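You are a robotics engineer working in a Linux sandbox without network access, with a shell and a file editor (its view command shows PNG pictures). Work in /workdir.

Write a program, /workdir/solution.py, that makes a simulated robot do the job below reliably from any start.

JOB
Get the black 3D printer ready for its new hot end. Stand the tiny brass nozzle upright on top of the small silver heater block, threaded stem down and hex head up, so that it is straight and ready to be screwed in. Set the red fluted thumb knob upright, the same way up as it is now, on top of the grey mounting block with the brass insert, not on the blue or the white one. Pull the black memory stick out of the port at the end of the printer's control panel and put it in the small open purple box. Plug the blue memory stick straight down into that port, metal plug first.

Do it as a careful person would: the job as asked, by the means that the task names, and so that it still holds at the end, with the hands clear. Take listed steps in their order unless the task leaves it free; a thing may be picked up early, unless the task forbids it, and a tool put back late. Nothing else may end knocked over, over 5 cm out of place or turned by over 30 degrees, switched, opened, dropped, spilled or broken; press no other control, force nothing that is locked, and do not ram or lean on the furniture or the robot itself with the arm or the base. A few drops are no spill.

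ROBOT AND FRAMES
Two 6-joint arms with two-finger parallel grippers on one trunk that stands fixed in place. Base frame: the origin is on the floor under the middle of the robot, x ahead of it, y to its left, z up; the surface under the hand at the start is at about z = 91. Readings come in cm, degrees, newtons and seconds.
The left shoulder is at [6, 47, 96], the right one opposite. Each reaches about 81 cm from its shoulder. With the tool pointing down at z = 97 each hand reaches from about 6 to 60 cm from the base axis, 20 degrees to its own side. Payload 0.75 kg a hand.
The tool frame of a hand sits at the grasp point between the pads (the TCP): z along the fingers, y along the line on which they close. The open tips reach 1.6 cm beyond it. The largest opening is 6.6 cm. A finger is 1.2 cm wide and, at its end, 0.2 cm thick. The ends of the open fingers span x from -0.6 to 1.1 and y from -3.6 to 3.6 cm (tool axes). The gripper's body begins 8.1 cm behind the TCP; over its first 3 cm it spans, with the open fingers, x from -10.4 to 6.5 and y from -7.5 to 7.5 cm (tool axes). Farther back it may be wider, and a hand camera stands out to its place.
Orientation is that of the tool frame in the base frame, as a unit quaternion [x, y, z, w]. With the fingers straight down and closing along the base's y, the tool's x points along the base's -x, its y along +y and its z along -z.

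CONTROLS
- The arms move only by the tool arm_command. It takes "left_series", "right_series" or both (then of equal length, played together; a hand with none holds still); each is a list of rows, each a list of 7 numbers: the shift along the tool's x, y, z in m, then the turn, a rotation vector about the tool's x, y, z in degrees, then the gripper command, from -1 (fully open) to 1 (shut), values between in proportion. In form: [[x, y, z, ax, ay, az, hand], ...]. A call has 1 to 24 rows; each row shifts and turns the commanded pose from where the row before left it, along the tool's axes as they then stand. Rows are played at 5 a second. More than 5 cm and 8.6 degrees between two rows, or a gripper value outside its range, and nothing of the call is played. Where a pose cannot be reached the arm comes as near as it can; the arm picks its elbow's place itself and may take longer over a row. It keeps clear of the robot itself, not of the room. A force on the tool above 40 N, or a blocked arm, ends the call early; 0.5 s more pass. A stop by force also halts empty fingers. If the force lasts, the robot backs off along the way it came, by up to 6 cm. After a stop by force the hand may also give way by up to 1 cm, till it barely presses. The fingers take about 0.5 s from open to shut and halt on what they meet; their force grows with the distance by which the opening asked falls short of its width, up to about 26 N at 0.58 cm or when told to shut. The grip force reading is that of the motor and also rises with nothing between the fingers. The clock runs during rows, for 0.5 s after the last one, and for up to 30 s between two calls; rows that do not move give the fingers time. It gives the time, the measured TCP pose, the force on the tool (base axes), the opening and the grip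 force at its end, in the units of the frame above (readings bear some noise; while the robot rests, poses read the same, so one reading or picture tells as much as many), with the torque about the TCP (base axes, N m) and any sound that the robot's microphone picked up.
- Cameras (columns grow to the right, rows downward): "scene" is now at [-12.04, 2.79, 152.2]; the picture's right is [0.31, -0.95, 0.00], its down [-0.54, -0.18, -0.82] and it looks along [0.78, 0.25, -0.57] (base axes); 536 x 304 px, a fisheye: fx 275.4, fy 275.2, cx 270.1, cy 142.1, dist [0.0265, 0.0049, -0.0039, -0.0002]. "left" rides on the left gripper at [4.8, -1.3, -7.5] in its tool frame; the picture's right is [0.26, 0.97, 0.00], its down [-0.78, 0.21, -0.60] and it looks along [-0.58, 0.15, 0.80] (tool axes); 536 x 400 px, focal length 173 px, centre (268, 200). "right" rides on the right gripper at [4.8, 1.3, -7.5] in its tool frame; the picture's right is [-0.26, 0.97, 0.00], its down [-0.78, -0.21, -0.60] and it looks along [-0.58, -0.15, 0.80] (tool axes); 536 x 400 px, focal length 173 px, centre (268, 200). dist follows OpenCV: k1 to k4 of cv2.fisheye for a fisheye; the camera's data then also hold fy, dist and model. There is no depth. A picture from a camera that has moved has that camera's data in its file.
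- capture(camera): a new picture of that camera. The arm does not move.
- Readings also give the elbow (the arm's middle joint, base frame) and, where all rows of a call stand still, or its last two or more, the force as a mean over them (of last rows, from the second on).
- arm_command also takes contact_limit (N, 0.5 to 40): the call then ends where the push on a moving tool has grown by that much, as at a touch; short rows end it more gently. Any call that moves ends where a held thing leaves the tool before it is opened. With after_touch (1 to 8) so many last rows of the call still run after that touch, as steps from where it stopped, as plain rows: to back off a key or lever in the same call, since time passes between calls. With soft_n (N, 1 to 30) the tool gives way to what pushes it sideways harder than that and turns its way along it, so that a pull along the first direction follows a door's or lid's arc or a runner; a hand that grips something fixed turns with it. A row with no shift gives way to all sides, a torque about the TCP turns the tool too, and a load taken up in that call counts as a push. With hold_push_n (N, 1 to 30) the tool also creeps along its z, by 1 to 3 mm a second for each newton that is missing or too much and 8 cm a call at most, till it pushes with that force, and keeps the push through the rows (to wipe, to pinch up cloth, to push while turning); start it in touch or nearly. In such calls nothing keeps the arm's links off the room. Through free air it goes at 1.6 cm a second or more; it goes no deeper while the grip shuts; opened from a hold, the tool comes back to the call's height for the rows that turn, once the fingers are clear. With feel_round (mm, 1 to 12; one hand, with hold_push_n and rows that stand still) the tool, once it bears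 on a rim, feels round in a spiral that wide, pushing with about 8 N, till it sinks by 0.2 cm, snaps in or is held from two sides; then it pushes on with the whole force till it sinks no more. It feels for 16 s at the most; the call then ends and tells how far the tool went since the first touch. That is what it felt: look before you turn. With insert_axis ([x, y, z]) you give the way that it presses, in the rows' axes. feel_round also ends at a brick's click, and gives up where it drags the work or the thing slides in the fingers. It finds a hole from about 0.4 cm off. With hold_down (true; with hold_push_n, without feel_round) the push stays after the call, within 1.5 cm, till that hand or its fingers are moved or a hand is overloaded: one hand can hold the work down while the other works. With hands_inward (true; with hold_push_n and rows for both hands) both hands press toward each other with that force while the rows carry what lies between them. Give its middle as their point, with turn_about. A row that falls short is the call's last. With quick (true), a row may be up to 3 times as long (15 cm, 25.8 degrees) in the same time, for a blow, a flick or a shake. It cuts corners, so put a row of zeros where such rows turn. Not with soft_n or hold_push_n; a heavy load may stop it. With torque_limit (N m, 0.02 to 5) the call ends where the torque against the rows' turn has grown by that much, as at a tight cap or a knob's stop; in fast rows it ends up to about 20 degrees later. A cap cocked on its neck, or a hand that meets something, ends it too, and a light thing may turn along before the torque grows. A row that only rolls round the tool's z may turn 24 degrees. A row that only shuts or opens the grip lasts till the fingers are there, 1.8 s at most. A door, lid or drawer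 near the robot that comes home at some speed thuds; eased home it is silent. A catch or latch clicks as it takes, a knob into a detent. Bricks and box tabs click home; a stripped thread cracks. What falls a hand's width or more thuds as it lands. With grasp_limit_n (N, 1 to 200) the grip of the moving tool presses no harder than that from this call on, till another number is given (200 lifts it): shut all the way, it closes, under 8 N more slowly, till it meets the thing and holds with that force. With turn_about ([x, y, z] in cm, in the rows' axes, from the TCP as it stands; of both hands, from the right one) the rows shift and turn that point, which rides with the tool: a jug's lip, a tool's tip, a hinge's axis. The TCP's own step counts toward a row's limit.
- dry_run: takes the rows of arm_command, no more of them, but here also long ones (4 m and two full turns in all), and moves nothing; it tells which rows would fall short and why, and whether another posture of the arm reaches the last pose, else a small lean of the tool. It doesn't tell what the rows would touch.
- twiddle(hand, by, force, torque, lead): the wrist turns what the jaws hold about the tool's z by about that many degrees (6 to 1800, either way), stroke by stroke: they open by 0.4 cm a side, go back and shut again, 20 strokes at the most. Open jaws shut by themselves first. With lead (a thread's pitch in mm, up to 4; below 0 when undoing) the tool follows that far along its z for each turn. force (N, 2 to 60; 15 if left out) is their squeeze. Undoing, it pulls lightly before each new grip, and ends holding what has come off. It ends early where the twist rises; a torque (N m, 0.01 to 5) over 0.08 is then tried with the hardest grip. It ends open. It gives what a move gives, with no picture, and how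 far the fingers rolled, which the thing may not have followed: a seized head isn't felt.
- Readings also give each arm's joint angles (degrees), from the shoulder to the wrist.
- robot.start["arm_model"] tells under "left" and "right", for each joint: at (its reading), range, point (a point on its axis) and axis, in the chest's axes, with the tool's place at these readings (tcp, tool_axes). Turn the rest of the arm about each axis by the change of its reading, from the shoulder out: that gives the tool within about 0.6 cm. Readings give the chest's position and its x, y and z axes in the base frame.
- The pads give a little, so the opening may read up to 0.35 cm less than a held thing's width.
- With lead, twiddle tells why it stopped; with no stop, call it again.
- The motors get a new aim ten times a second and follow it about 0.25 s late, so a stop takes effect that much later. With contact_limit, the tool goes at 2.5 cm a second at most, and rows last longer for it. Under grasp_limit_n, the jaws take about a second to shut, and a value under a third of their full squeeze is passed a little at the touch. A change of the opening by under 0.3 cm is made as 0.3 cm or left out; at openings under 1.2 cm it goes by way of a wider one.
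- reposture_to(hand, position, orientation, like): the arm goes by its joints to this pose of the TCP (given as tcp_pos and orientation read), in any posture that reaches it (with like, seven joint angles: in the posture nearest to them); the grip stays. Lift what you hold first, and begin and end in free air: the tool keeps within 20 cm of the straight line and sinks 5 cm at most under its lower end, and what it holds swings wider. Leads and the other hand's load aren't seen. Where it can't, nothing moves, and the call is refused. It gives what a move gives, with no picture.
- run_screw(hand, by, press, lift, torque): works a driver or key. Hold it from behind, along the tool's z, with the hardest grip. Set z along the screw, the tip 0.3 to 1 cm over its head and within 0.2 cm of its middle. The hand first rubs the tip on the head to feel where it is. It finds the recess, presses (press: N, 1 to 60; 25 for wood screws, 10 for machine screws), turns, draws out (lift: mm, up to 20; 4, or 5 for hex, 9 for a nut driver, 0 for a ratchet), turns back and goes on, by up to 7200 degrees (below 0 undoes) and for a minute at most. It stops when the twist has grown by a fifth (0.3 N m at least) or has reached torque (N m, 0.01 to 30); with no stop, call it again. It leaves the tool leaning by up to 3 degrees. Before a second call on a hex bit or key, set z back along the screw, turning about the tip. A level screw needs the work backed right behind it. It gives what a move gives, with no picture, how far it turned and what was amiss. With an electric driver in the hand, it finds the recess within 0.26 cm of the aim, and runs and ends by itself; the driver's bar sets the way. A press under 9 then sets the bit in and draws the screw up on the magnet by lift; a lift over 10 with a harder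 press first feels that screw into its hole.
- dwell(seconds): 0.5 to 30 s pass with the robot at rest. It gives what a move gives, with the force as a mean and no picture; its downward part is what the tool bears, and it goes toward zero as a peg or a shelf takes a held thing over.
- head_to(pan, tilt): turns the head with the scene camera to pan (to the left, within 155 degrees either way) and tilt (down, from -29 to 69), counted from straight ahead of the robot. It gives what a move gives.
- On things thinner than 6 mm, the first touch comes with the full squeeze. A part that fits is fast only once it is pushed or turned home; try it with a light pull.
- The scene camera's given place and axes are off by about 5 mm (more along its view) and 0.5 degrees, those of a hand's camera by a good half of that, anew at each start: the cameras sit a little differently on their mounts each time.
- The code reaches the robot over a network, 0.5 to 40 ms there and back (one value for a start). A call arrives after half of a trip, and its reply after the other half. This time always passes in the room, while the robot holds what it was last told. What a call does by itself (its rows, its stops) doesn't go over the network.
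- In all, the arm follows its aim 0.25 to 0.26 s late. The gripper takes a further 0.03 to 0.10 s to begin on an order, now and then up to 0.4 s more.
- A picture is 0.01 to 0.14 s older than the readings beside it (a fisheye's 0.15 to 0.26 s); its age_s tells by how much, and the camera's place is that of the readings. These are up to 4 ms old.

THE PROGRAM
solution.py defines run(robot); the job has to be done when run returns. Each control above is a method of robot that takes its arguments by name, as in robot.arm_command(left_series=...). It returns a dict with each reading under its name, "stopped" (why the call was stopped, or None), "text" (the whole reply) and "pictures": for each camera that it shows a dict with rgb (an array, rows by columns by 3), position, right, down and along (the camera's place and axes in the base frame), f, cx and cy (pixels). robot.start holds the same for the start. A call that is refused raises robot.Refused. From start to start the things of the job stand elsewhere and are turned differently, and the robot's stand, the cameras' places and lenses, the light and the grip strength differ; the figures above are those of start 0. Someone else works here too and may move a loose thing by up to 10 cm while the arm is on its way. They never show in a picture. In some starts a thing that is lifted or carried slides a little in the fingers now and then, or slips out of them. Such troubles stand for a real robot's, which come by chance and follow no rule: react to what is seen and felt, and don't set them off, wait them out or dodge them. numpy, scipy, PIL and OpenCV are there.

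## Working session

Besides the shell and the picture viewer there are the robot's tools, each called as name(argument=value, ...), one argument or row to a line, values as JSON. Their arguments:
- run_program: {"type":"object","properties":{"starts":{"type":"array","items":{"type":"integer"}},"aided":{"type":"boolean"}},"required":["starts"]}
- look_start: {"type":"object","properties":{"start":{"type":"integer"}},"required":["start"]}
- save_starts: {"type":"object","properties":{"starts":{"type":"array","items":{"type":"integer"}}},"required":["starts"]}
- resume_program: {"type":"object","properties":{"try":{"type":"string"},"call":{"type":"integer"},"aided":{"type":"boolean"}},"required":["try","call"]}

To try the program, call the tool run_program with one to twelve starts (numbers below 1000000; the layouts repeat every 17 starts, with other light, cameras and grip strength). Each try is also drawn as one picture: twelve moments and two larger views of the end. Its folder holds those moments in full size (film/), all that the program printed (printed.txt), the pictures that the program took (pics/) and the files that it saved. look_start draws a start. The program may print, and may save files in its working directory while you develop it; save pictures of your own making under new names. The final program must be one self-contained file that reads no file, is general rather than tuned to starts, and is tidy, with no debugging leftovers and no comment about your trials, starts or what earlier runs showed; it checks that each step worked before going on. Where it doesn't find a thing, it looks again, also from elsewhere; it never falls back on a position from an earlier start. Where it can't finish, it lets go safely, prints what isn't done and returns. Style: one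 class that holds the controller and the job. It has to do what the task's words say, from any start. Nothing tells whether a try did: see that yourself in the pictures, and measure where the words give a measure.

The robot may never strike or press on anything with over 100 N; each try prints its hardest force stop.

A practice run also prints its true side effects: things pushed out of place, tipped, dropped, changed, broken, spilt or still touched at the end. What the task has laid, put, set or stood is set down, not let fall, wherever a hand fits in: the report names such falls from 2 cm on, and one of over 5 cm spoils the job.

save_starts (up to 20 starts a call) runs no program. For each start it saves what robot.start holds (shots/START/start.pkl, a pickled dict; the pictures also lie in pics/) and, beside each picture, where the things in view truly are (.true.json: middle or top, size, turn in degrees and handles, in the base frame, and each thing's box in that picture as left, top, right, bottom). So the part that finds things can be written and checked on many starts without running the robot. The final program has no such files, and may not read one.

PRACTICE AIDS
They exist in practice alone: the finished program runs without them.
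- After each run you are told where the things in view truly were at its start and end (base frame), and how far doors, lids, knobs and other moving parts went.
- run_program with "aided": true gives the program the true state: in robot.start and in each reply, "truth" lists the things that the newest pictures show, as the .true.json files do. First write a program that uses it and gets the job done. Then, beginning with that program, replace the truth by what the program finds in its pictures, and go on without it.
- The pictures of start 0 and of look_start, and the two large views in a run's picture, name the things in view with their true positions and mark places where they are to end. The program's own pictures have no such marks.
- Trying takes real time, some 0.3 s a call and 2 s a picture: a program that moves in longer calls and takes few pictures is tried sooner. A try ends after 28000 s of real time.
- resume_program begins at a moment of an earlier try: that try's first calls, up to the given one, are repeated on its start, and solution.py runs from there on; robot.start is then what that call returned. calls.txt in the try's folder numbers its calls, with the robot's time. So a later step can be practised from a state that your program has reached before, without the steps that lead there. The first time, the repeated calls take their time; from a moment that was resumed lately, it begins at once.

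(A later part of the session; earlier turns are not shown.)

run_program(
  starts=[0,5,9],
  aided=true,
)

```text
start 0: the program ran to its end; ended at 39 s after 16 calls; force stops 0; side effects: none; picture: runs/006_start0/film.png
truly, at the start (base frame, cm): brass nozzle middle [47.7, -7.4, 92.0], turned -176.0 degrees; heater block middle [46.8, 13.8, 91.5], turned 157.0 degrees; red fluted knob middle [42.8, 5.7, 92.0], turned -165.0 degrees; grey mounting block middle [54.8, 23.9, 92.0], turned -87.0 degrees; black memory stick middle [46.0, -9.6, 99.1], turned -180.0 degrees; purple project box middle [32.8, 1.3, 92.3], turned -17.0 degrees; blue memory stick middle [45.4, 22.1, 91.4], turned 70.0 degrees; printer one stick port top [46.0, -9.6, 96.5], turned 180.0 degrees; printer one back right levelling wheel middle [48.2, -50.7, 98.0], turned to 0.0 degrees (shut -180.0, open 180.0); printer two power button middle [18.3, -72.1, 102.8], slid to -0.0 (shut 0.0, open 0.2); printer one print head middle [61.1, -36.9, 122.7], slid to 0.0 (shut -13.0, open 14.0); printer one front right levelling wheel middle [48.2, -25.3, 98.0], turned to 0.0 degrees (shut -180.0, open 180.0); printer one bed middle [61.0, -38.0, 100.1], slid to 0.0 (shut -9.0, open 7.0); printer one gantry middle [67.9, -39.0, 123.1], slid to 16.0 (shut 0.0, open 36.0); blank memory stick middle [58.0, 42.0, 93.6], turned 90.0 degrees
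truly, at the end (base frame, cm): heater block middle [46.8, 13.8, 91.5], turned 157.0 degrees; red fluted knob middle [42.8, 5.7, 92.0], turned -165.0 degrees; grey mounting block middle [54.8, 23.9, 92.0], turned -87.0 degrees; black memory stick middle [46.0, -9.6, 99.1], turned -180.0 degrees; purple project box middle [32.8, 1.3, 92.3], turned -17.0 degrees; blue memory stick middle [45.4, 22.1, 91.4], turned 70.0 degrees; printer one stick port top [46.0, -9.6, 96.5], turned 180.0 degrees; blank memory stick middle [58.0, 42.0, 93.6], turned 90.0 degrees; white mounting block middle [71.0, 21.0, 92.0], turned 106.0 degrees; blue mounting block middle [71.0, 14.5, 92.0], turned 98.0 degrees; white fluted knob middle [70.2, 35.4, 92.4], turned 77.0 degrees; bed sponge middle [75.7, 25.5, 92.6]; passed parts tray middle [69.0, 40.0, 92.7], turned 90.0 degrees; printer two power button middle [18.3, -72.1, 102.8], slid to -0.0 (shut 0.0, open 0.2); printer one back right levelling wheel middle [48.2, -50.7, 98.0], turned to 0.0 degrees (shut -180.0, open 180.0); printer one start button middle [57.5, -7.1, 94.7], slid to -0.0 (shut 0.0, open 0.2)
truly, parts that move: printer one back right levelling wheel turns from -180 (shut) to 180 (open) degrees: 0 at the start, 0 to 0 on the way, 0 at the end; printer two power button slides from 0 (shut) to 2 (open) mm: -0 at the start, -0 to -0 on the way, -0 at the end; printer one print head slides from -130 (shut) to 140 (open) mm: 0 at the start, 0 to 0 on the way, 0 at the end; printer one front right levelling wheel turns from -180 (shut) to 180 (open) degrees: 0 at the start, 0 to 0 on the way, 0 at the end; printer one bed slides from -90 (shut) to 70 (open) mm: 0 at the start, 0 to 0 on the way, 0 at the end; printer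 one gantry slides from 0 (shut) to 360 (open) mm: 160 at the start, 160 to 160 on the way, 160 at the end; printer two mode dial turns from 0 (shut) to 240 (open) degrees: -0 at the start, -0 to -0 on the way, -0 at the end; printer two start button slides from 0 (shut) to 2 (open) mm: -0 at the start, -0 to -0 on the way, -0 at the end
calls 16 pics 9 clock 39 real 50 cpu 10

start 5: the program ran to its end; ended at 34 s after 16 calls; force stops 0; side effects: none; picture: runs/006_start5/film.png
truly, at the start (base frame, cm): brass nozzle middle [36.0, -14.8, 92.0], turned -170.0 degrees; heater block middle [65.9, -27.0, 91.5], turned -36.0 degrees; red fluted knob middle [40.5, -5.3, 92.0], turned 122.0 degrees; grey mounting block middle [64.0, -11.1, 92.0], turned -99.0 degrees; black memory stick middle [51.0, -34.6, 99.1], turned -180.0 degrees; purple project box middle [39.4, -34.7, 92.3], turned 54.0 degrees; blue memory stick middle [50.4, -2.9, 91.4], turned 70.0 degrees; printer one stick port top [51.0, -34.6, 96.5], turned -180.0 degrees; printer one front right levelling wheel middle [53.2, -50.3, 98.0], turned to 0.0 degrees (shut -180.0, open 180.0); orange gearbox gear middle [63.0, 50.0, 91.6], turned 90.0 degrees; blue gearbox gear middle [63.0, 58.0, 91.6], turned 90.0 degrees
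truly, at the end (base frame, cm): heater block middle [65.9, -27.0, 91.5], turned -36.0 degrees; red fluted knob middle [40.5, -5.3, 92.0], turned 122.0 degrees; grey mounting block middle [64.0, -11.1, 92.0], turned -99.0 degrees; black memory stick middle [51.0, -34.6, 99.1], turned -180.0 degrees; purple project box middle [39.4, -34.7, 92.3], turned 54.0 degrees; blue memory stick middle [50.4, -2.9, 91.4], turned 70.0 degrees; printer one stick port top [51.0, -34.6, 96.5], turned -180.0 degrees; blank memory stick middle [63.0, 17.0, 93.6], turned 90.0 degrees; white fluted knob middle [75.2, 10.4, 92.4], turned 77.0 degrees; white mounting block middle [76.0, -4.0, 92.0], turned 106.0 degrees; passed parts tray middle [74.0, 15.0, 92.7], turned 90.0 degrees; blue mounting block middle [76.0, -10.5, 92.0], turned 98.0 degrees; bed sponge middle [80.7, 0.5, 92.6]; printer one front right levelling wheel middle [53.2, -50.3, 98.0], turned to 0.0 degrees (shut -180.0, open 180.0); printer one start button middle [62.5, -32.1, 94.7], slid to -0.0 (shut 0.0, open 0.2); printer one mode dial middle [68.0, -32.1, 95.5], turned to -0.0 degrees (shut 0.0, open 240.0)
truly, parts that move: printer one front right levelling wheel turns from -180 (shut) to 180 (open) degrees: 0 at the start, 0 to 0 on the way, 0 at the end; printer one mode dial turns from 0 (shut) to 240 (open) degrees: -0 at the start, -0 to -0 on the way, -0 at the end; printer one bed slides from -90 (shut) to 70 (open) mm: 0 at the start, 0 to 0 on the way, 0 at the end; printer one front left levelling wheel turns from -180 (shut) to 180 (open) degrees: 0 at the start, 0 to 0 on the way, 0 at the end; printer one print head slides from -130 (shut) to 140 (open) mm: 0 at the start, 0 to 0 on the way,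 0 at the end; printer one stop button slides from 0 (shut) to 2 (open) mm: -0 at the start, -0 to -0 on the way, -0 at the end; printer one start button slides from 0 (shut) to 2 (open) mm: -0 at the start, -0 to -0 on the way, -0 at the end; printer one power button slides from 0 (shut) to 2 (open) mm: -0 at the start, -0 to -0 on the way, -0 at the end
calls 16 pics 9 clock 34 real 43 cpu 8

start 9: the program ran to its end; ended at 39 s after 16 calls; force stops 0; side effects: none; picture: runs/006_start9/film.png
truly, at the start (base frame, cm): heater block middle [52.9, 7.7, 91.5], turned -17.0 degrees; red fluted knob middle [38.2, 11.8, 92.0], turned 120.0 degrees; grey mounting block middle [59.6, -0.5, 92.0], turned -6.0 degrees; black memory stick middle [51.0, -14.6, 99.1], turned -180.0 degrees; purple project box middle [38.9, -18.7, 92.3], turned -26.0 degrees; blue memory stick middle [50.4, 17.1, 91.4], turned 70.0 degrees; printer one stick port top [51.0, -14.6, 96.5], turned -180.0 degrees; printer one front right levelling wheel middle [53.2, -30.3, 98.0], turned to 0.0 degrees (shut -180.0, open 180.0)
truly, at the end (base frame, cm): brass nozzle middle [49.4, -2.1, 92.0], turned -155.0 degrees; heater block middle [52.9, 7.7, 91.5], turned -17.0 degrees; red fluted knob middle [38.2, 11.8, 92.0], turned 120.0 degrees; grey mounting block middle [59.6, -0.5, 92.0], turned -6.0 degrees; black memory stick middle [51.0, -14.6, 99.1], turned -180.0 degrees; purple project box middle [38.9, -18.7, 92.3], turned -26.0 degrees; blue memory stick middle [50.4, 17.1, 91.4], turned 70.0 degrees; printer one stick port top [51.0, -14.6, 96.5], turned -180.0 degrees; blank memory stick middle [63.0, 37.0, 93.6], turned 90.0 degrees; white mounting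 block middle [76.0, 16.0, 92.0], turned 106.0 degrees; white fluted knob middle [75.2, 30.4, 92.4], turned 77.0 degrees; blue mounting block middle [76.0, 9.5, 92.0], turned 98.0 degrees; passed parts tray middle [74.0, 35.0, 92.7], turned 90.0 degrees; bed sponge middle [80.7, 20.5, 92.6]; printer one start button middle [62.5, -12.1, 94.7], slid to -0.0 (shut 0.0, open 0.2); printer two power button middle [23.3, -77.0, 102.8], slid to -0.0 (shut 0.0, open 0.2)
truly, parts that move: printer one front right levelling wheel turns from -180 (shut) to 180 (open) degrees: 0 at the start, 0 to 0 on the way, 0 at the end; printer two power button slides from 0 (shut) to 2 (open) mm: -0 at the start, -0 to -0 on the way, -0 at the end; printer one back right levelling wheel turns from -180 (shut) to 180 (open) degrees: 0 at the start, 0 to 0 on the way, 0 at the end; printer two mode dial turns from 0 (shut) to 240 (open) degrees: -0 at the start, -0 to -0 on the way, -0 at the end; printer two start button slides from 0 (shut) to 2 (open) mm: -0 at the start, -0 to -0 on the way, -0 at the end; printer two stop button slides from 0 (shut) to 2 (open) mm: -0 at the start, -0 to -0 on the way, -0 at the end; printer one mode dial turns from 0 (shut) to 240 (open) degrees: -0 at the start, -0 to -0 on the way, -0 at the end; printer one bed slides from -90 (shut) to 70 (open) mm: 0 at the start, 0 to 0 on the way, 0 at the end
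calls 16 pics 9 clock 39 real 46 cpu 8
```

```bash
cd /workdir; for s in 0 5 9; do echo "== $s"; cat runs/006_start$s/log.txt; done
```

```text
== 0
[0] view scene  prin*0.59[ 0.37 -0.1 ] knob*0.70[-0.45  0.05 -0.04] box*0.72[ 0.18  0.06 -0.  ] blue*0.59[0.43 0.42 0.05] grey*0.60[0.61 0.34 0.  ] nozz*0.57[ 0.28  0.03 -0.  ] heat*0.43[ 0.07 -0.09  0.05]
[0] view left F prin-0.59 knob-0.70 box*0.78[0.44 0.38 0.  ] blue*0.67[0.81 0.68 0.05] grey*0.71[0.96 0.68 0.  ] nozz-0.57 heat*0.54[0.54 0.37 0.05]
[0] view right  prin-0.59 knob-0.70 box-0.78 blue-0.67 grey-0.71 nozz-0.57 heat-0.54
[4] view scene  prin*0.59[ 0.45 -0.02] knob*0.70[-0.26  0.08 -0.04] box*0.78[0.34 0.14 0.  ] blue*0.67[0.71 0.42 0.05] grey*0.71[0.85 0.38 0.  ] nozz-0.57 heat*0.56[0.49 0.16 0.05]
[6] view right  prin*0.60[-0.07 -1.44] knob*0.90[-0.63 -1.51 -0.07] box-0.78 blue-0.67 grey-0.71 nozz*0.78[-0.5  -1.37  0.  ] heat*0.56[-0.04 -1.32  0.07]
[8] view right  prin*0.64[ 0.5  -0.83] knob*0.90[ 0.14 -1.35 -0.08] box*0.87[ 0.3  -0.72  0.03] blue*0.67[ 0.57 -0.58  0.06] grey*0.73[ 0.63 -0.65  0.01] nozz-0.78 heat*0.66[ 0.46 -0.75  0.05]
[12] view left  prin*0.77[-0.1   0.23] knob*0.92[-0.4   0.12 -0.23] box-0.87 blue-0.67 grey*0.73[0.16 0.81 0.01] nozz*0.78[-0.27  0.32  0.03] heat*0.75[-0.23  0.3   0.1 ]
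[14] view left  prin-0.77 knob*0.88[-0.06  0.2   0.  ] box*0.87[-0.13  0.29  0.08] blue*0.76[0.24 0.41 0.07] grey*0.73[0.39 0.45 0.01] nozz*0.78[-0.17  0.36  0.02] heat*0.75[0.03 0.16 0.09]
[16] view left F prin-0.77 knob*0.88[-0.04 -0.09  0.01] box*0.87[-0.06 -0.01  0.08] blue-0.76 grey-0.00 nozz-0.78 heat*0.75[ 0.02 -0.18  0.11]
[16] left zero [-0.5   0.3   0.09  1.21 -0.75 -3.18] base [-0.06 -0.65  0.22  0.11 -0.35 -0.04] mount [ 0.02 -0.02 -0.52  0.52  0.54  0.05]
[16] right zero [ 0.35  0.72 -1.21 -3.12  2.42  0.42] base [ 0.09  0.62 -0.15 -0.13 -0.01  0.03] mount [ 0.1  -0.16  0.13 -0.21 -0.4  -0.32]
[16] final printer 0.77 [-0.02 -0.1 ] knob 0.88 [-0.04 -0.09  0.01] box 0.87 [-0.06 -0.01  0.08] blue stick 0.76 [0.25 0.04 0.07] grey block 0.00 [0.33 0.04 0.01] nozzle 0.78 [-0.14  0.05  0.03] heater 0.75 [ 0.02 -0.18  0.11] black stick 1.00 
== 5
[0] view scene  prin*0.62[ 0.36 -0.37] knob*0.70[-0.02 -0.17 -0.  ] box*0.65[ 0.24 -0.53  0.  ] blue*0.54[-0.04 -0.03  0.05] grey*0.65[ 0.06 -0.13 -0.  ] heat*0.44[ 0.13 -0.44  0.05]
[0] view left F prin-0.62 knob-0.70 box-0.65 blue-0.54 grey-0.65 heat-0.44
[0] view right  prin-0.62 knob*0.72[-0.27 -0.05 -0.  ] box*0.76[-0.15 -0.43 -0.  ] blue-0.54 grey-0.65 nozz*0.73[-0.22 -0.25 -0.  ] heat*0.41[-1.06 -0.17  0.05]
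[4] view scene  prin*0.62[ 0.13 -0.33] knob*0.72[ 0.08 -0.1  -0.  ] box*0.76[ 0.03 -0.41 -0.  ] blue*0.58[ 0.14 -0.02  0.05] grey*0.65[ 0.13 -0.12 -0.  ] nozz-0.73 heat*0.41[-0.11 -0.35  0.05]
[6] view right  prin*0.73[ 0.21 -0.12] knob-0.72 box-0.76 blue*0.78[0.1  0.02 0.05] grey-0.65 nozz-0.73 heat-0.00
[8] view right F prin*0.80[0.36 0.1 ] knob*0.76[0.18 0.1  0.01] box-0.76 blue*0.78[0.23 0.16 0.04] grey*0.67[0.24 0.16 0.  ] nozz*0.77[0.23 0.   0.  ] heat*0.53[0.26 0.16 0.05]
[12] view left  prin*0.80[0.41 0.02] knob-0.76 box*0.76[ 0.38 -0.13  0.  ] blue-0.78 grey*0.67[ 0.31  0.04 -0.  ] nozz-0.77 heat*0.55[0.29 0.04 0.05]
[14] view left  prin*0.80[ 0.5  -0.13] knob*0.90[ 0.45 -0.12  0.01] box*0.76[ 0.43 -0.23 -0.  ] blue*0.82[ 0.49 -0.11  0.04] grey*0.67[ 0.47 -0.14 -0.01] nozz*0.92[ 0.44 -0.17  0.  ] heat-0.00
[16] view left  prin-0.80 knob-0.90 box*0.76[ 0.42 -0.24 -0.  ] blue*0.82[ 0.47 -0.12  0.05] grey*0.67[ 0.45 -0.15 -0.01] nozz-0.92 heat*0.55[ 0.45 -0.22  0.05]
[16] left zero [-0.12  0.2  -0.17 -0.31 -2.67  1.08] base [-0.16 -0.06  0.09 -0.14  0.15 -0.01] mount [ 0.18  0.19  0.28  0.11  0.21 -0.05]
[16] right zero [ 0.29  0.12  0.04 -1.49 -1.45 -0.93] base [-0.12  0.07 -0.05 -0.17 -0.18  0.03] mount [ 0.08 -0.23  0.26  0.12 -0.03  0.1 ]
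[16] final printer 0.80 [ 0.49 -0.14] knob 0.90 [ 0.43 -0.13  0.01] box 0.76 [ 0.42 -0.24 -0.  ] blue stick 0.82 [ 0.47 -0.12  0.05] grey block 0.67 [ 0.45 -0.15 -0.01] nozzle 0.92 [ 0.42 -0.17 -0.  ] heater 0.55 [ 0.45 -0.22  0.05] black stick 1.00 
== 9
[0] view scene  
[0] view left F 
[0] view right  prin*0.57[-0.43  1.83] knob*0.54[-1.23  1.92  0.  ] box*0.70[-0.53  1.3   0.  ] grey*0.70[-0.66  2.12 -0.  ] nozz*0.51
[4] view scene  prin*0.57[-0.21  0.88] knob*0.69[-0.32  1.06  0.  ] box*0.70[-0.45  0.83 -0.  ] blue*0.58[-0.19  1.1   0.05] grey*0.70[-0.14  0.88  0.  ] nozz-0.51 heat*0.48[-0.29  0.83  0.05]
[6] view right  prin*0.68[-0.66  0.22] knob*0.79[-0.65  0.4   0.  ] box-0.70 blue-0.58 grey*0.70[-0.6   0.16  0.  ] nozz*0.91[-0.72  0.23 -0.  ] heat-0.48
[8] view right  prin*0.71[-0.45  0.14] knob-0.79 box-0.70 blue*0.67[-0.33  0.18  0.05] grey*0.70[-0.44  0.08  0.01] nozz*0.91[-0.49  0.12 -0.  ] heat*0.65[-0.45  0.05  0.05]
[12] view left  prin*0.71[-0.12  0.04] knob-0.79 box*0.84[-0.27 -0.03 -0.  ] blue-0.67 grey*0.70[ 0.02 -0.04  0.  ] nozz*0.96[-0.05  0.07 -0.01] heat-0.00
[14] view left F prin-0.71 knob*0.88[-0.09  0.22  0.  ] box-0.84 blue*0.84[0.06 0.18 0.05] grey*0.72[-0.12 -0.02  0.  ] nozz*0.96[-0.18  0.06 -0.  ] heat*0.67[-0.09  0.05  0.05]
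[16] view left  prin-0.71 knob-0.88 box*0.84[-0.31 -0.09  0.  ] blue-0.84 grey*0.72[-0.12 -0.14  0.  ] nozz*0.96[-0.18 -0.06 -0.01] heat*0.71[-0.09 -0.1   0.04]
[16] left zero [-0.79 -0.02  0.44  1.56 -2.02 -6.7 ] base [-0.21  0.08  0.1  -0.   -0.11 -0.07] mount [-0.17 -0.12 -0.05  0.21  0.11 -0.12]
[16] right zero [ 0.04  0.1  -0.25 -1.08  1.59  1.48] base [-0.    0.14  0.02 -0.05 -0.07  0.  ] mount [-0.14  0.1   0.77 -0.21  0.07  0.12]
[16] final printer 0.71 [-0.22 -0.05] knob 0.88 [-0.07  0.07  0.  ] box 0.84 [-0.31 -0.09  0.  ] blue stick 0.84 [0.05 0.01 0.05] grey block 0.72 [-0.12 -0.14  0.  ] nozzle 0.96 [-0.18 -0.06 -0.01] heater 0.71 [-0.09 -0.1   0.04] black stick 1.00 
```

```bash
cd /workdir; wc -l dev/src/*; cat dev/src/00_head* dev/src/10_geometry* dev/src/20_shapes*
```

```text
   13 dev/src/00_head.py
  216 dev/src/10_geometry.py
  133 dev/src/20_shapes.py
  236 dev/src/30_vision.py
  100 dev/src/35_bundle.py
   83 dev/src/40_reach.py
  157 dev/src/50_see.py
  134 dev/src/60_move.py
   24 dev/src/80_job.py
    4 dev/src/90_main.py
 1100 total
"""Ready the 3D printer for its new hot end.

Lengths are in cm and angles in radians. A pose is a 4 x 4 matrix in the base frame.
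"""
import functools
import itertools
from types import SimpleNamespace

import cv2
import numpy as np
from scipy.spatial import ConvexHull
from scipy.spatial.transform import Rotation

# ---------------------------------------------------------------- geometry

X, Y, Z = np.eye(3)
DEG = np.pi / 180


def shift(x=0.0, y=0.0, z=0.0):
    pose = np.eye(4)
    pose[:3, 3] = x, y, z
    return pose


def turn(axis, angle):
    """Rotation (or a stack of them) about the x, y or z axis."""
    angle = np.asarray(angle, float)
    i, j = {"x": (1, 2), "y": (2, 0), "z": (0, 1)}[axis]
    pose = np.tile(np.eye(4), angle.shape + (1, 1))
    pose[..., i, i] = pose[..., j, j] = np.cos(angle)
    pose[..., j, i] = np.sin(angle)
    pose[..., i, j] = -np.sin(angle)
    return pose


def frame(rotation, position):
    pose = np.eye(4)
    pose[:3, :3], pose[:3, 3] = rotation, position
    return pose


def invert(pose):
    return np.linalg.inv(pose)


def apply(pose, points):
    return np.asarray(points) @ np.swapaxes(pose[..., :3, :3], -1, -2) + (
        pose[:3, 3] if pose.ndim == 2 else pose[..., None, :3, 3])


def from_twist(twist):
    """The pose given by a shift and a rotation vector."""
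    return frame(cv2.Rodrigues(np.array(twist[3:], float))[0], twist[:3])


def to_twist(pose):
    return np.r_[pose[:3, 3], Rotation.from_matrix(pose[:3, :3]).as_rotvec()]


def pose_error(pose, goal):
    """Shift and rotation vector that lead from pose to goal, in base axes."""
    return np.r_[goal[:3, 3] - pose[:3, 3], to_twist(goal @ invert(pose))[3:]]


def nudge(pose, step):
    """Shift a pose and turn it about its own origin, in base axes."""
    return frame(from_twist(step)[:3, :3] @ pose[:3, :3], pose[:3, 3] + step[:3])


def adjoint(pose):
    """Matrix that turns a twist in a pose's own frame into one about the base's origin."""
    rotation, matrix = pose[:3, :3], np.zeros((6, 6))
    matrix[:3, :3] = matrix[3:, 3:] = rotation
    matrix[:3, 3:] = np.cross(pose[:3, 3], rotation.T).T
    return matrix


def norm(vectors):
    return np.linalg.norm(vectors, axis=-1)


def unit(vectors):
    return vectors / np.maximum(norm(vectors), 1e-12)[..., None]


def solid(points, paint=None):
    """A convex body. Its paint says how its outline shows in a picture."""
    points = np.asarray(points, float)
    hull = ConvexHull(points)
    planes, face = np.unique(hull.equations.round(5) + 0.0, axis=0, return_inverse=True)
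    face = face.ravel()
    edges = np.array([(*np.delete(corners, k), face[i], face[j])
                      for i, corners in enumerate(hull.simplices)
                      for k, j in enumerate(hull.neighbors[i]) if j > i and face[i] != face[j]])
    middle = (points.min(0) + points.max(0)) / 2
    return SimpleNamespace(points=points, planes=planes, ends=edges[:, :2], faces=edges[:, 2:],
                           middle=middle, radius=norm(points - middle).max(), paint=paint)


def moved(shape, pose):
    """A shape (a list of solids) put at a pose."""
    return [SimpleNamespace(**{**vars(part), "points": apply(pose, part.points),
                               "planes": part.planes @ invert(pose), "middle": apply(pose, part.middle)})
            for part in shape]


def prism(outline, bottom, top):
    return np.array([(x, y, z) for z in (bottom, top) for x, y in outline])


def polygon(radius, sides=16, phase=0.0):
    angles = phase + np.arange(sides) * 2 * np.pi / sides
    return radius * np.c_[np.cos(angles), np.sin(angles)]


def rounded(length, width, radius):
    arc = polygon(radius, 12)[:4] + (length / 2 - radius, width / 2 - radius)
    return np.vstack([arc * sign for sign in ((1, 1), (-1, 1), (-1, -1), (1, -1))])


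def block(xs, ys, zs):
    return np.array(list(itertools.product(xs, ys, zs)), float)


def scatter(shape, spacing):
    """Points all over a shape, its corners among them."""
    points = [part.points for part in shape]
    for a, b in itertools.chain(*(itertools.combinations(part.points, 2) for part in shape)):
        points.append(np.linspace(a, b, int(2 * norm(b - a) / spacing) + 2))
    points = np.vstack(points)
    first = np.unique(np.round(points / spacing), axis=0, return_index=True)[1]
    return points[np.union1d(first, np.arange(sum(len(part.points) for part in shape)))]


def distance(shape, points, limit=8.0):
    """Lower bound of each point's distance from a shape (negative inside), up to a limit."""
    result = np.full(len(points), limit)
    low, high = points.min(0), points.max(0)
    for part in shape:
        near, far = part.points.min(0) - limit, part.points.max(0) + limit
        if (near < high).all() and (far > low).all():
            close = np.flatnonzero(((points > near) & (points < far)).all(1))
            gap = (part.planes[:, :3] @ points[close].T + part.planes[:, 3:]).max(0, initial=-np.inf)
            result[close] = np.minimum(result[close], gap)
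    return result


def crossing(part, eye, points, margin=0.0):
    """Where the ray from eye (0) through each point (1) enters a solid; inf if it misses."""
    start = part.planes[:, :3] @ eye + part.planes[:, 3] - margin
    rate = (points - eye) @ part.planes[:, :3].T
    reach = -start / np.where(np.abs(rate) < 1e-9, 1e-9, rate)
    enter = np.where(rate <= -1e-9, reach, 0.0).max(1, initial=0.0)
    leave = np.where(rate > -1e-9, reach, np.inf).min(1)
    return np.where(enter < leave, enter, np.inf)


def hidden(shape, eye, points, margin=0.0):
    """Which points lie behind a shape, as seen from eye."""
    result = np.zeros(len(points), bool)
    rays = points - eye
    for part in shape:
        along = np.clip(rays @ (part.middle - eye) / (rays * rays).sum(1), 0, 1)
        if (norm(eye + along[:, None] * rays - part.middle) < part.radius + 2 * margin).any():
            result |= crossing(part, eye, points, margin) < 0.995
    return result


# ---------------------------------------------------------------- arm kinematics
# Joints are heading, shoulder, elbow, forearm roll, wrist pitch and tool roll,
# all zero with the arm straight up.

JOINT_AXES = "zyyzyz"


def link_frames(arm, joints):
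    """Frames at the six joints and the tool frame, for one posture or a stack of them."""
    joints = np.asarray(joints, float)
    pose, frames = shift(*arm.shoulder), []
    for i, length in enumerate((0, arm.upper, arm.fore, 0, 0, arm.tool)):
        pose = pose @ turn(JOINT_AXES[i], joints[..., i])
        frames.append(pose)
        pose = pose @ shift(z=length)
    return frames + [pose]


def forward(arm, joints):
    return link_frames(arm, joints)[-1]


def inverse(arm, pose):
    """Elbow-up joints for a tool pose or a stack of them; NaN where it is out of reach."""
    wrist = pose[..., :3, 3] - arm.tool * pose[..., :3, 2] - arm.shoulder
    heading = np.arctan2(wrist[..., 1], wrist[..., 0])
    bend = (norm(wrist) ** 2 - arm.upper ** 2 - arm.fore ** 2) / (2 * arm.upper * arm.fore)
    elbow = np.arccos(np.where(np.abs(bend) <= 1, bend, np.nan))
    shoulder = (np.arctan2(norm(wrist[..., :2]), wrist[..., 2])
                - np.arctan2(arm.fore * np.sin(elbow), arm.upper + arm.fore * np.cos(elbow)))
    rest = turn("y", -shoulder - elbow) @ turn("z", -heading) @ pose
    return np.stack([heading, shoulder, elbow, np.arctan2(rest[..., 1, 2], rest[..., 0, 2]),
                     np.arccos(np.clip(rest[..., 2, 2], -1, 1)),
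                     np.arctan2(rest[..., 2, 1], -rest[..., 2, 0])], -1)


def joint_lines(frames):
    """A point on each joint's axis, and the axis."""
    return (np.array([pose[:3, 3] for pose in frames[:6]]),
            np.array([pose[:3, "xyz".index(axis)] for pose, axis in zip(frames, JOINT_AXES)]))


def jacobian(arm, joints):
    frames = link_frames(arm, joints)
    points, axes = joint_lines(frames)
    return np.hstack([np.cross(axes, frames[-1][:3, 3] - points), axes]).T


def arm_geometry(start, hand):
    """Link lengths and joint limits from the robot's own arm model."""
    model, real = start["arm_model"][hand], [0, 1, 3, 4, 5, 6]
    points = np.array(model["point"])[real] + start["chest position"]
    tcp = np.add(model["tcp"], start["chest position"])
    arm = SimpleNamespace(hand=hand, shoulder=points[1], upper=norm(points[2] - points[1]),
                          fore=norm(points[4] - points[2]), tool=norm(tcp - points[4]))
    joints = inverse(arm, frame(np.transpose(model["tool_axes"]), tcp))
    signs = np.sign((joint_lines(link_frames(arm, joints))[1] * np.array(model["axis"])[real]).sum(1))
    travel = (np.array(model["range"])[real] - np.array(model["at"])[real, None]) * DEG
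    arm.limits = np.sort(joints[:, None] + signs[:, None] * travel, axis=1)
    return arm
# ---------------------------------------------------------------- what things look like


def paint(mix, hue=(0, 180), saturation=(0.28, 1), value=(0.2, 9), inset=0.0, signed=True):
    """A colour: its range, the mix of channels that is higher on it than on its ground, whether
    that can be relied on, and how far inside (px) its edges show."""
    return dict(mix=np.array(mix, float), hue=hue, saturation=saturation, value=value, inset=inset, signed=signed)


PAINTS = {
    "red": paint((1, -0.7, -0.5), (357, 15), inset=0.28),
    "blue": paint((-1, 0, 0.9), (222, 16), inset=0.58),
    "purple": paint((0, -1.2, 0.9), (265, 22), value=(0.1, 9), inset=0.3),
    "brass": paint((0.6, 0.4, -1.1), (43, 17), (0.2, 1), inset=0.2),
    "orange": paint((1, 0, -1), (20, 12)),
    "green": paint((-1, 1.5, -0.5), (130, 30), (0.2, 1)),
    "cyan": paint((-1, 0, 1), (202, 18), (0.15, 1)),
    "grey": paint((-0.4, -0.4, -0.4), saturation=(0, 0.25), value=(0.3, 0.84), inset=0.12),
    "black": paint((-0.33, -0.33, -0.33), saturation=(0, 1), value=(0, 0.4), inset=0.12),
    "white": paint((0.33, 0.33, 0.33), saturation=(0, 0.4), value=(0.45, 9)),
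    "steel": paint((0.5, 0.5, 0.5), saturation=(0, 0.25), value=(0.3, 9), signed=False),
}

BENCH = 91.0


def knob_shape():
    plate = prism([(2 * a - 0.17 * s * b, 2 * b + 0.17 * s * a) for a, b in polygon(1, 4) for s in (1, -1)], 0, 1.12)
    return [solid(plate, "red"), solid(apply(turn("z", np.pi / 4), plate), "red"),
            solid(prism(polygon(0.9), 1.12, 1.96), "red")]


def nozzle_shape():
    head = np.vstack([prism(polygon(0.46, 6), 1.14, 1.55), prism(polygon(0.18, 6), 1.55, 1.87)])
    return [solid(prism(polygon(0.29, 12), 0, 1.14), "brass"), solid(head, "brass")]


def stick_shape(colour):
    """Upright, with the end of its plug at the origin."""
    half = np.array((0.89, 0.45, 2.0))
    body = np.vstack([block(*np.outer(half - 0.19 * (1 - axis), (-1, 1))) for axis in (X, Y, Z)])
    return [solid(body + 3.2 * Z, colour), solid(block((-0.6, 0.6), (-0.225, 0.225), (0, 1.2)), "steel")]


def heater_shape():
    return [solid(block((-0.98, 0.98), (-0.98, 0.98), (0, 1.0)), "steel")] + [
        solid(prism(polygon(0.3, 10) + middle, 1.08, 1.1), "steel") for middle in ((-0.4, 0), (0.5, 0.5))]


def mount_shape():
    return [solid(np.vstack([prism(rounded(4.2, 3.0, 0.41), 0, 1), prism(rounded(4.41, 3.21, 0.52), 0.11, 1.74),
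                             prism(rounded(3.97, 2.77, 0.3), 1, 1.96)]), "grey")]


def box_shape():
    return [solid(prism(rounded(7.22, 5.18, 0.49), 0, 2.56), "purple")]


def box_walls():
    return [solid(block((-3.6, 3.6), (side * 2.32, side * 2.6), (0, 2.56))) for side in (1, -1)] + [
        solid(block((side * 3.33, side * 3.61), (-2.6, 2.6), (0, 2.56))) for side in (1, -1)]


def printer_shape():
    """With the bench under its port at the origin, and the panel running along x."""
    panel = [(x, y, z) for x in (3.9, 34.1) for y, z in ((5.9, 0.4), (-1.5, 6.75), (-1.5, 0.4))]
    parts = [block((-0.95, 0.95), (-0.6, 0.6), (5.5, 6.3)), block((-2.5, 2.5), (-1.5, 1.4), (2, 5.5)), panel,
             block((-6, 36), (-57, -1.5), (2, 6)), block((-0.5, 30.5), (-44, -12.5), (6, 10)),
             block((-10, 40), (-38, -24), (28, 37)), block((-7, 37), (-38, -32), (60, 64))]
    for x in (-6.8, 36.8):
        parts += [block((x - 1, x + 1), (-5.2, -2.4), (4, 7.5)), block((0.9 * x - 0.9, 0.9 * x + 3.9), (-6.6, -1.8), (0, 2)),
                  np.vstack([block((x - 0.6, x + 0.6), (y - 0.7, y + 0.7), [z]) for y, z in ((-3.9, 7), (-34, 59.5))]),
                  block((0.9 * x + 0.2, 0.9 * x + 2.8), (-37, -32), (6, 62))]
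    return [solid(points) for points in parts]


def marks_shape():
    """The number plate and the buttons on the printer's panel."""
    marks = (((6, -0.1, 5.25), block((-1.13, 1.13), (-1.13, 1.13), (-0.01, 0)), "cyan"),
             ((7.5, 3.4, 3.27), prism(polygon(0.78), -0.27, 0), "orange"),
             ((11.5, 2.61, 3.9), prism(polygon(0.75), -0.27, 0), "green"),
             ((31.9, 3.09, 3.45), prism(polygon(0.89), -0.27, 0), "red"))
    return [solid(apply(shift(*place) @ turn("x", -40 * DEG), points), colour) for place, points, colour in marks]


@functools.lru_cache(maxsize=64)
def fingers_shape(width):
    """Both fingers, their ends first, in the tool frame."""
    neck = np.array([(-1.4, 0.36, -2), (1.77, 0.36, -2), (-1.4, 1.68, -2), (1.6, 1.68, -2)])
    end = np.vstack([block((-0.13, 0.85), (0.02, 0.16), [1.6]), neck])
    root = np.vstack([neck, block((-2.0, 2.3), (0.5, 2.3), [-3.6]),
                      block((-2.1, 3.0), (0.6, 2.4), (-5, -6.5)), block((-2.2, 2.2), (0.7, 2.4), [-8.1])])
    return [solid((points + (0, width / 2, 0)) * (1, side, 1), colour)
            for points, colour in ((end, "black"), (root, None)) for side in (1, -1)]


def palm_shape(hand):
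    """Rail, motor, camera and bracket, in the tool frame."""
    side = -1.3 if hand == "left" else 1.3
    return [solid(block((-2.3, 2.3), (-7.5, 7.5), (-11.2, -8.1))),
            solid(block((-3, 3), (-3.4, 3.4), (-20, -11))),
            solid(block((-10.4, -2), (-2.7, 2.7), (-14.5, -9.6))),
            solid(block((2, 6.5), (side - 1.2, side + 1.2), (-9.8, -7.4)))]


def kind(shape, rests, centre, reach):
    """What a thing looks like, the poses in which it may lie, its middle and its half size."""
    poses = []
    for tilt, yaws in rests:
        pose = tilt @ shift(*-np.array(centre, float))
        pose[2, 3] -= min(apply(pose, part.points)[:, 2].min() for part in shape)
        poses.append(turn("z", np.array(yaws) * DEG) @ pose)
    return SimpleNamespace(shape=shape, rests=poses, centre=np.array(centre, float), reach=reach)


def catalogue():
    level, flat, round_trip = np.eye(4), turn("x", 90 * DEG), range(0, 360, 15)
    lying = [(flat, round_trip), (turn("y", 90 * DEG), round_trip), (level, range(0, 180, 30))]
    things = {
        "printer": kind(marks_shape(), [], (7.5, 3.4, 3.27), 0.7),
        "knob": kind(knob_shape(), [(level, (0, 15, 30)), (flat @ flat, (0, 15, 30))], (0, 0, 0.8), 1.7),
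        "box": kind(box_shape(), [(level, range(0, 180, 12))], (0, 0, 1.5), 3.0),
        "blue stick": kind(stick_shape("blue"), lying, (0, 0, 3.2), 1.2),
        "grey block": kind(mount_shape(), [(level, range(0, 180, 12))], (0, 0, 1.0), 1.8),
        "nozzle": kind(nozzle_shape(), [(level, (0, 30)), (turn("x", 86 * DEG), round_trip)], (0, 0, 1.05), 0.5),
        "heater": kind(heater_shape(), [(level, round_trip)], (0, 0, 0.6), 1.1),
        "black stick": kind(stick_shape("black"), lying, (0, 0, 3.2), 1.2)}
    things["printer"].rests = [turn("z", np.arange(-40, 41, 5) * DEG) @ shift(-7.5, -3.4)]
    for name, thing in things.items():
        thing.name, thing.spot, thing.merit, thing.seen, thing.refuted = name, None, 0.0, None, []
        thing.body = [solid(np.vstack([part.points for part in thing.shape]))]
    things["printer"].body, things["box"].body = printer_shape(), box_walls()
    return things
```

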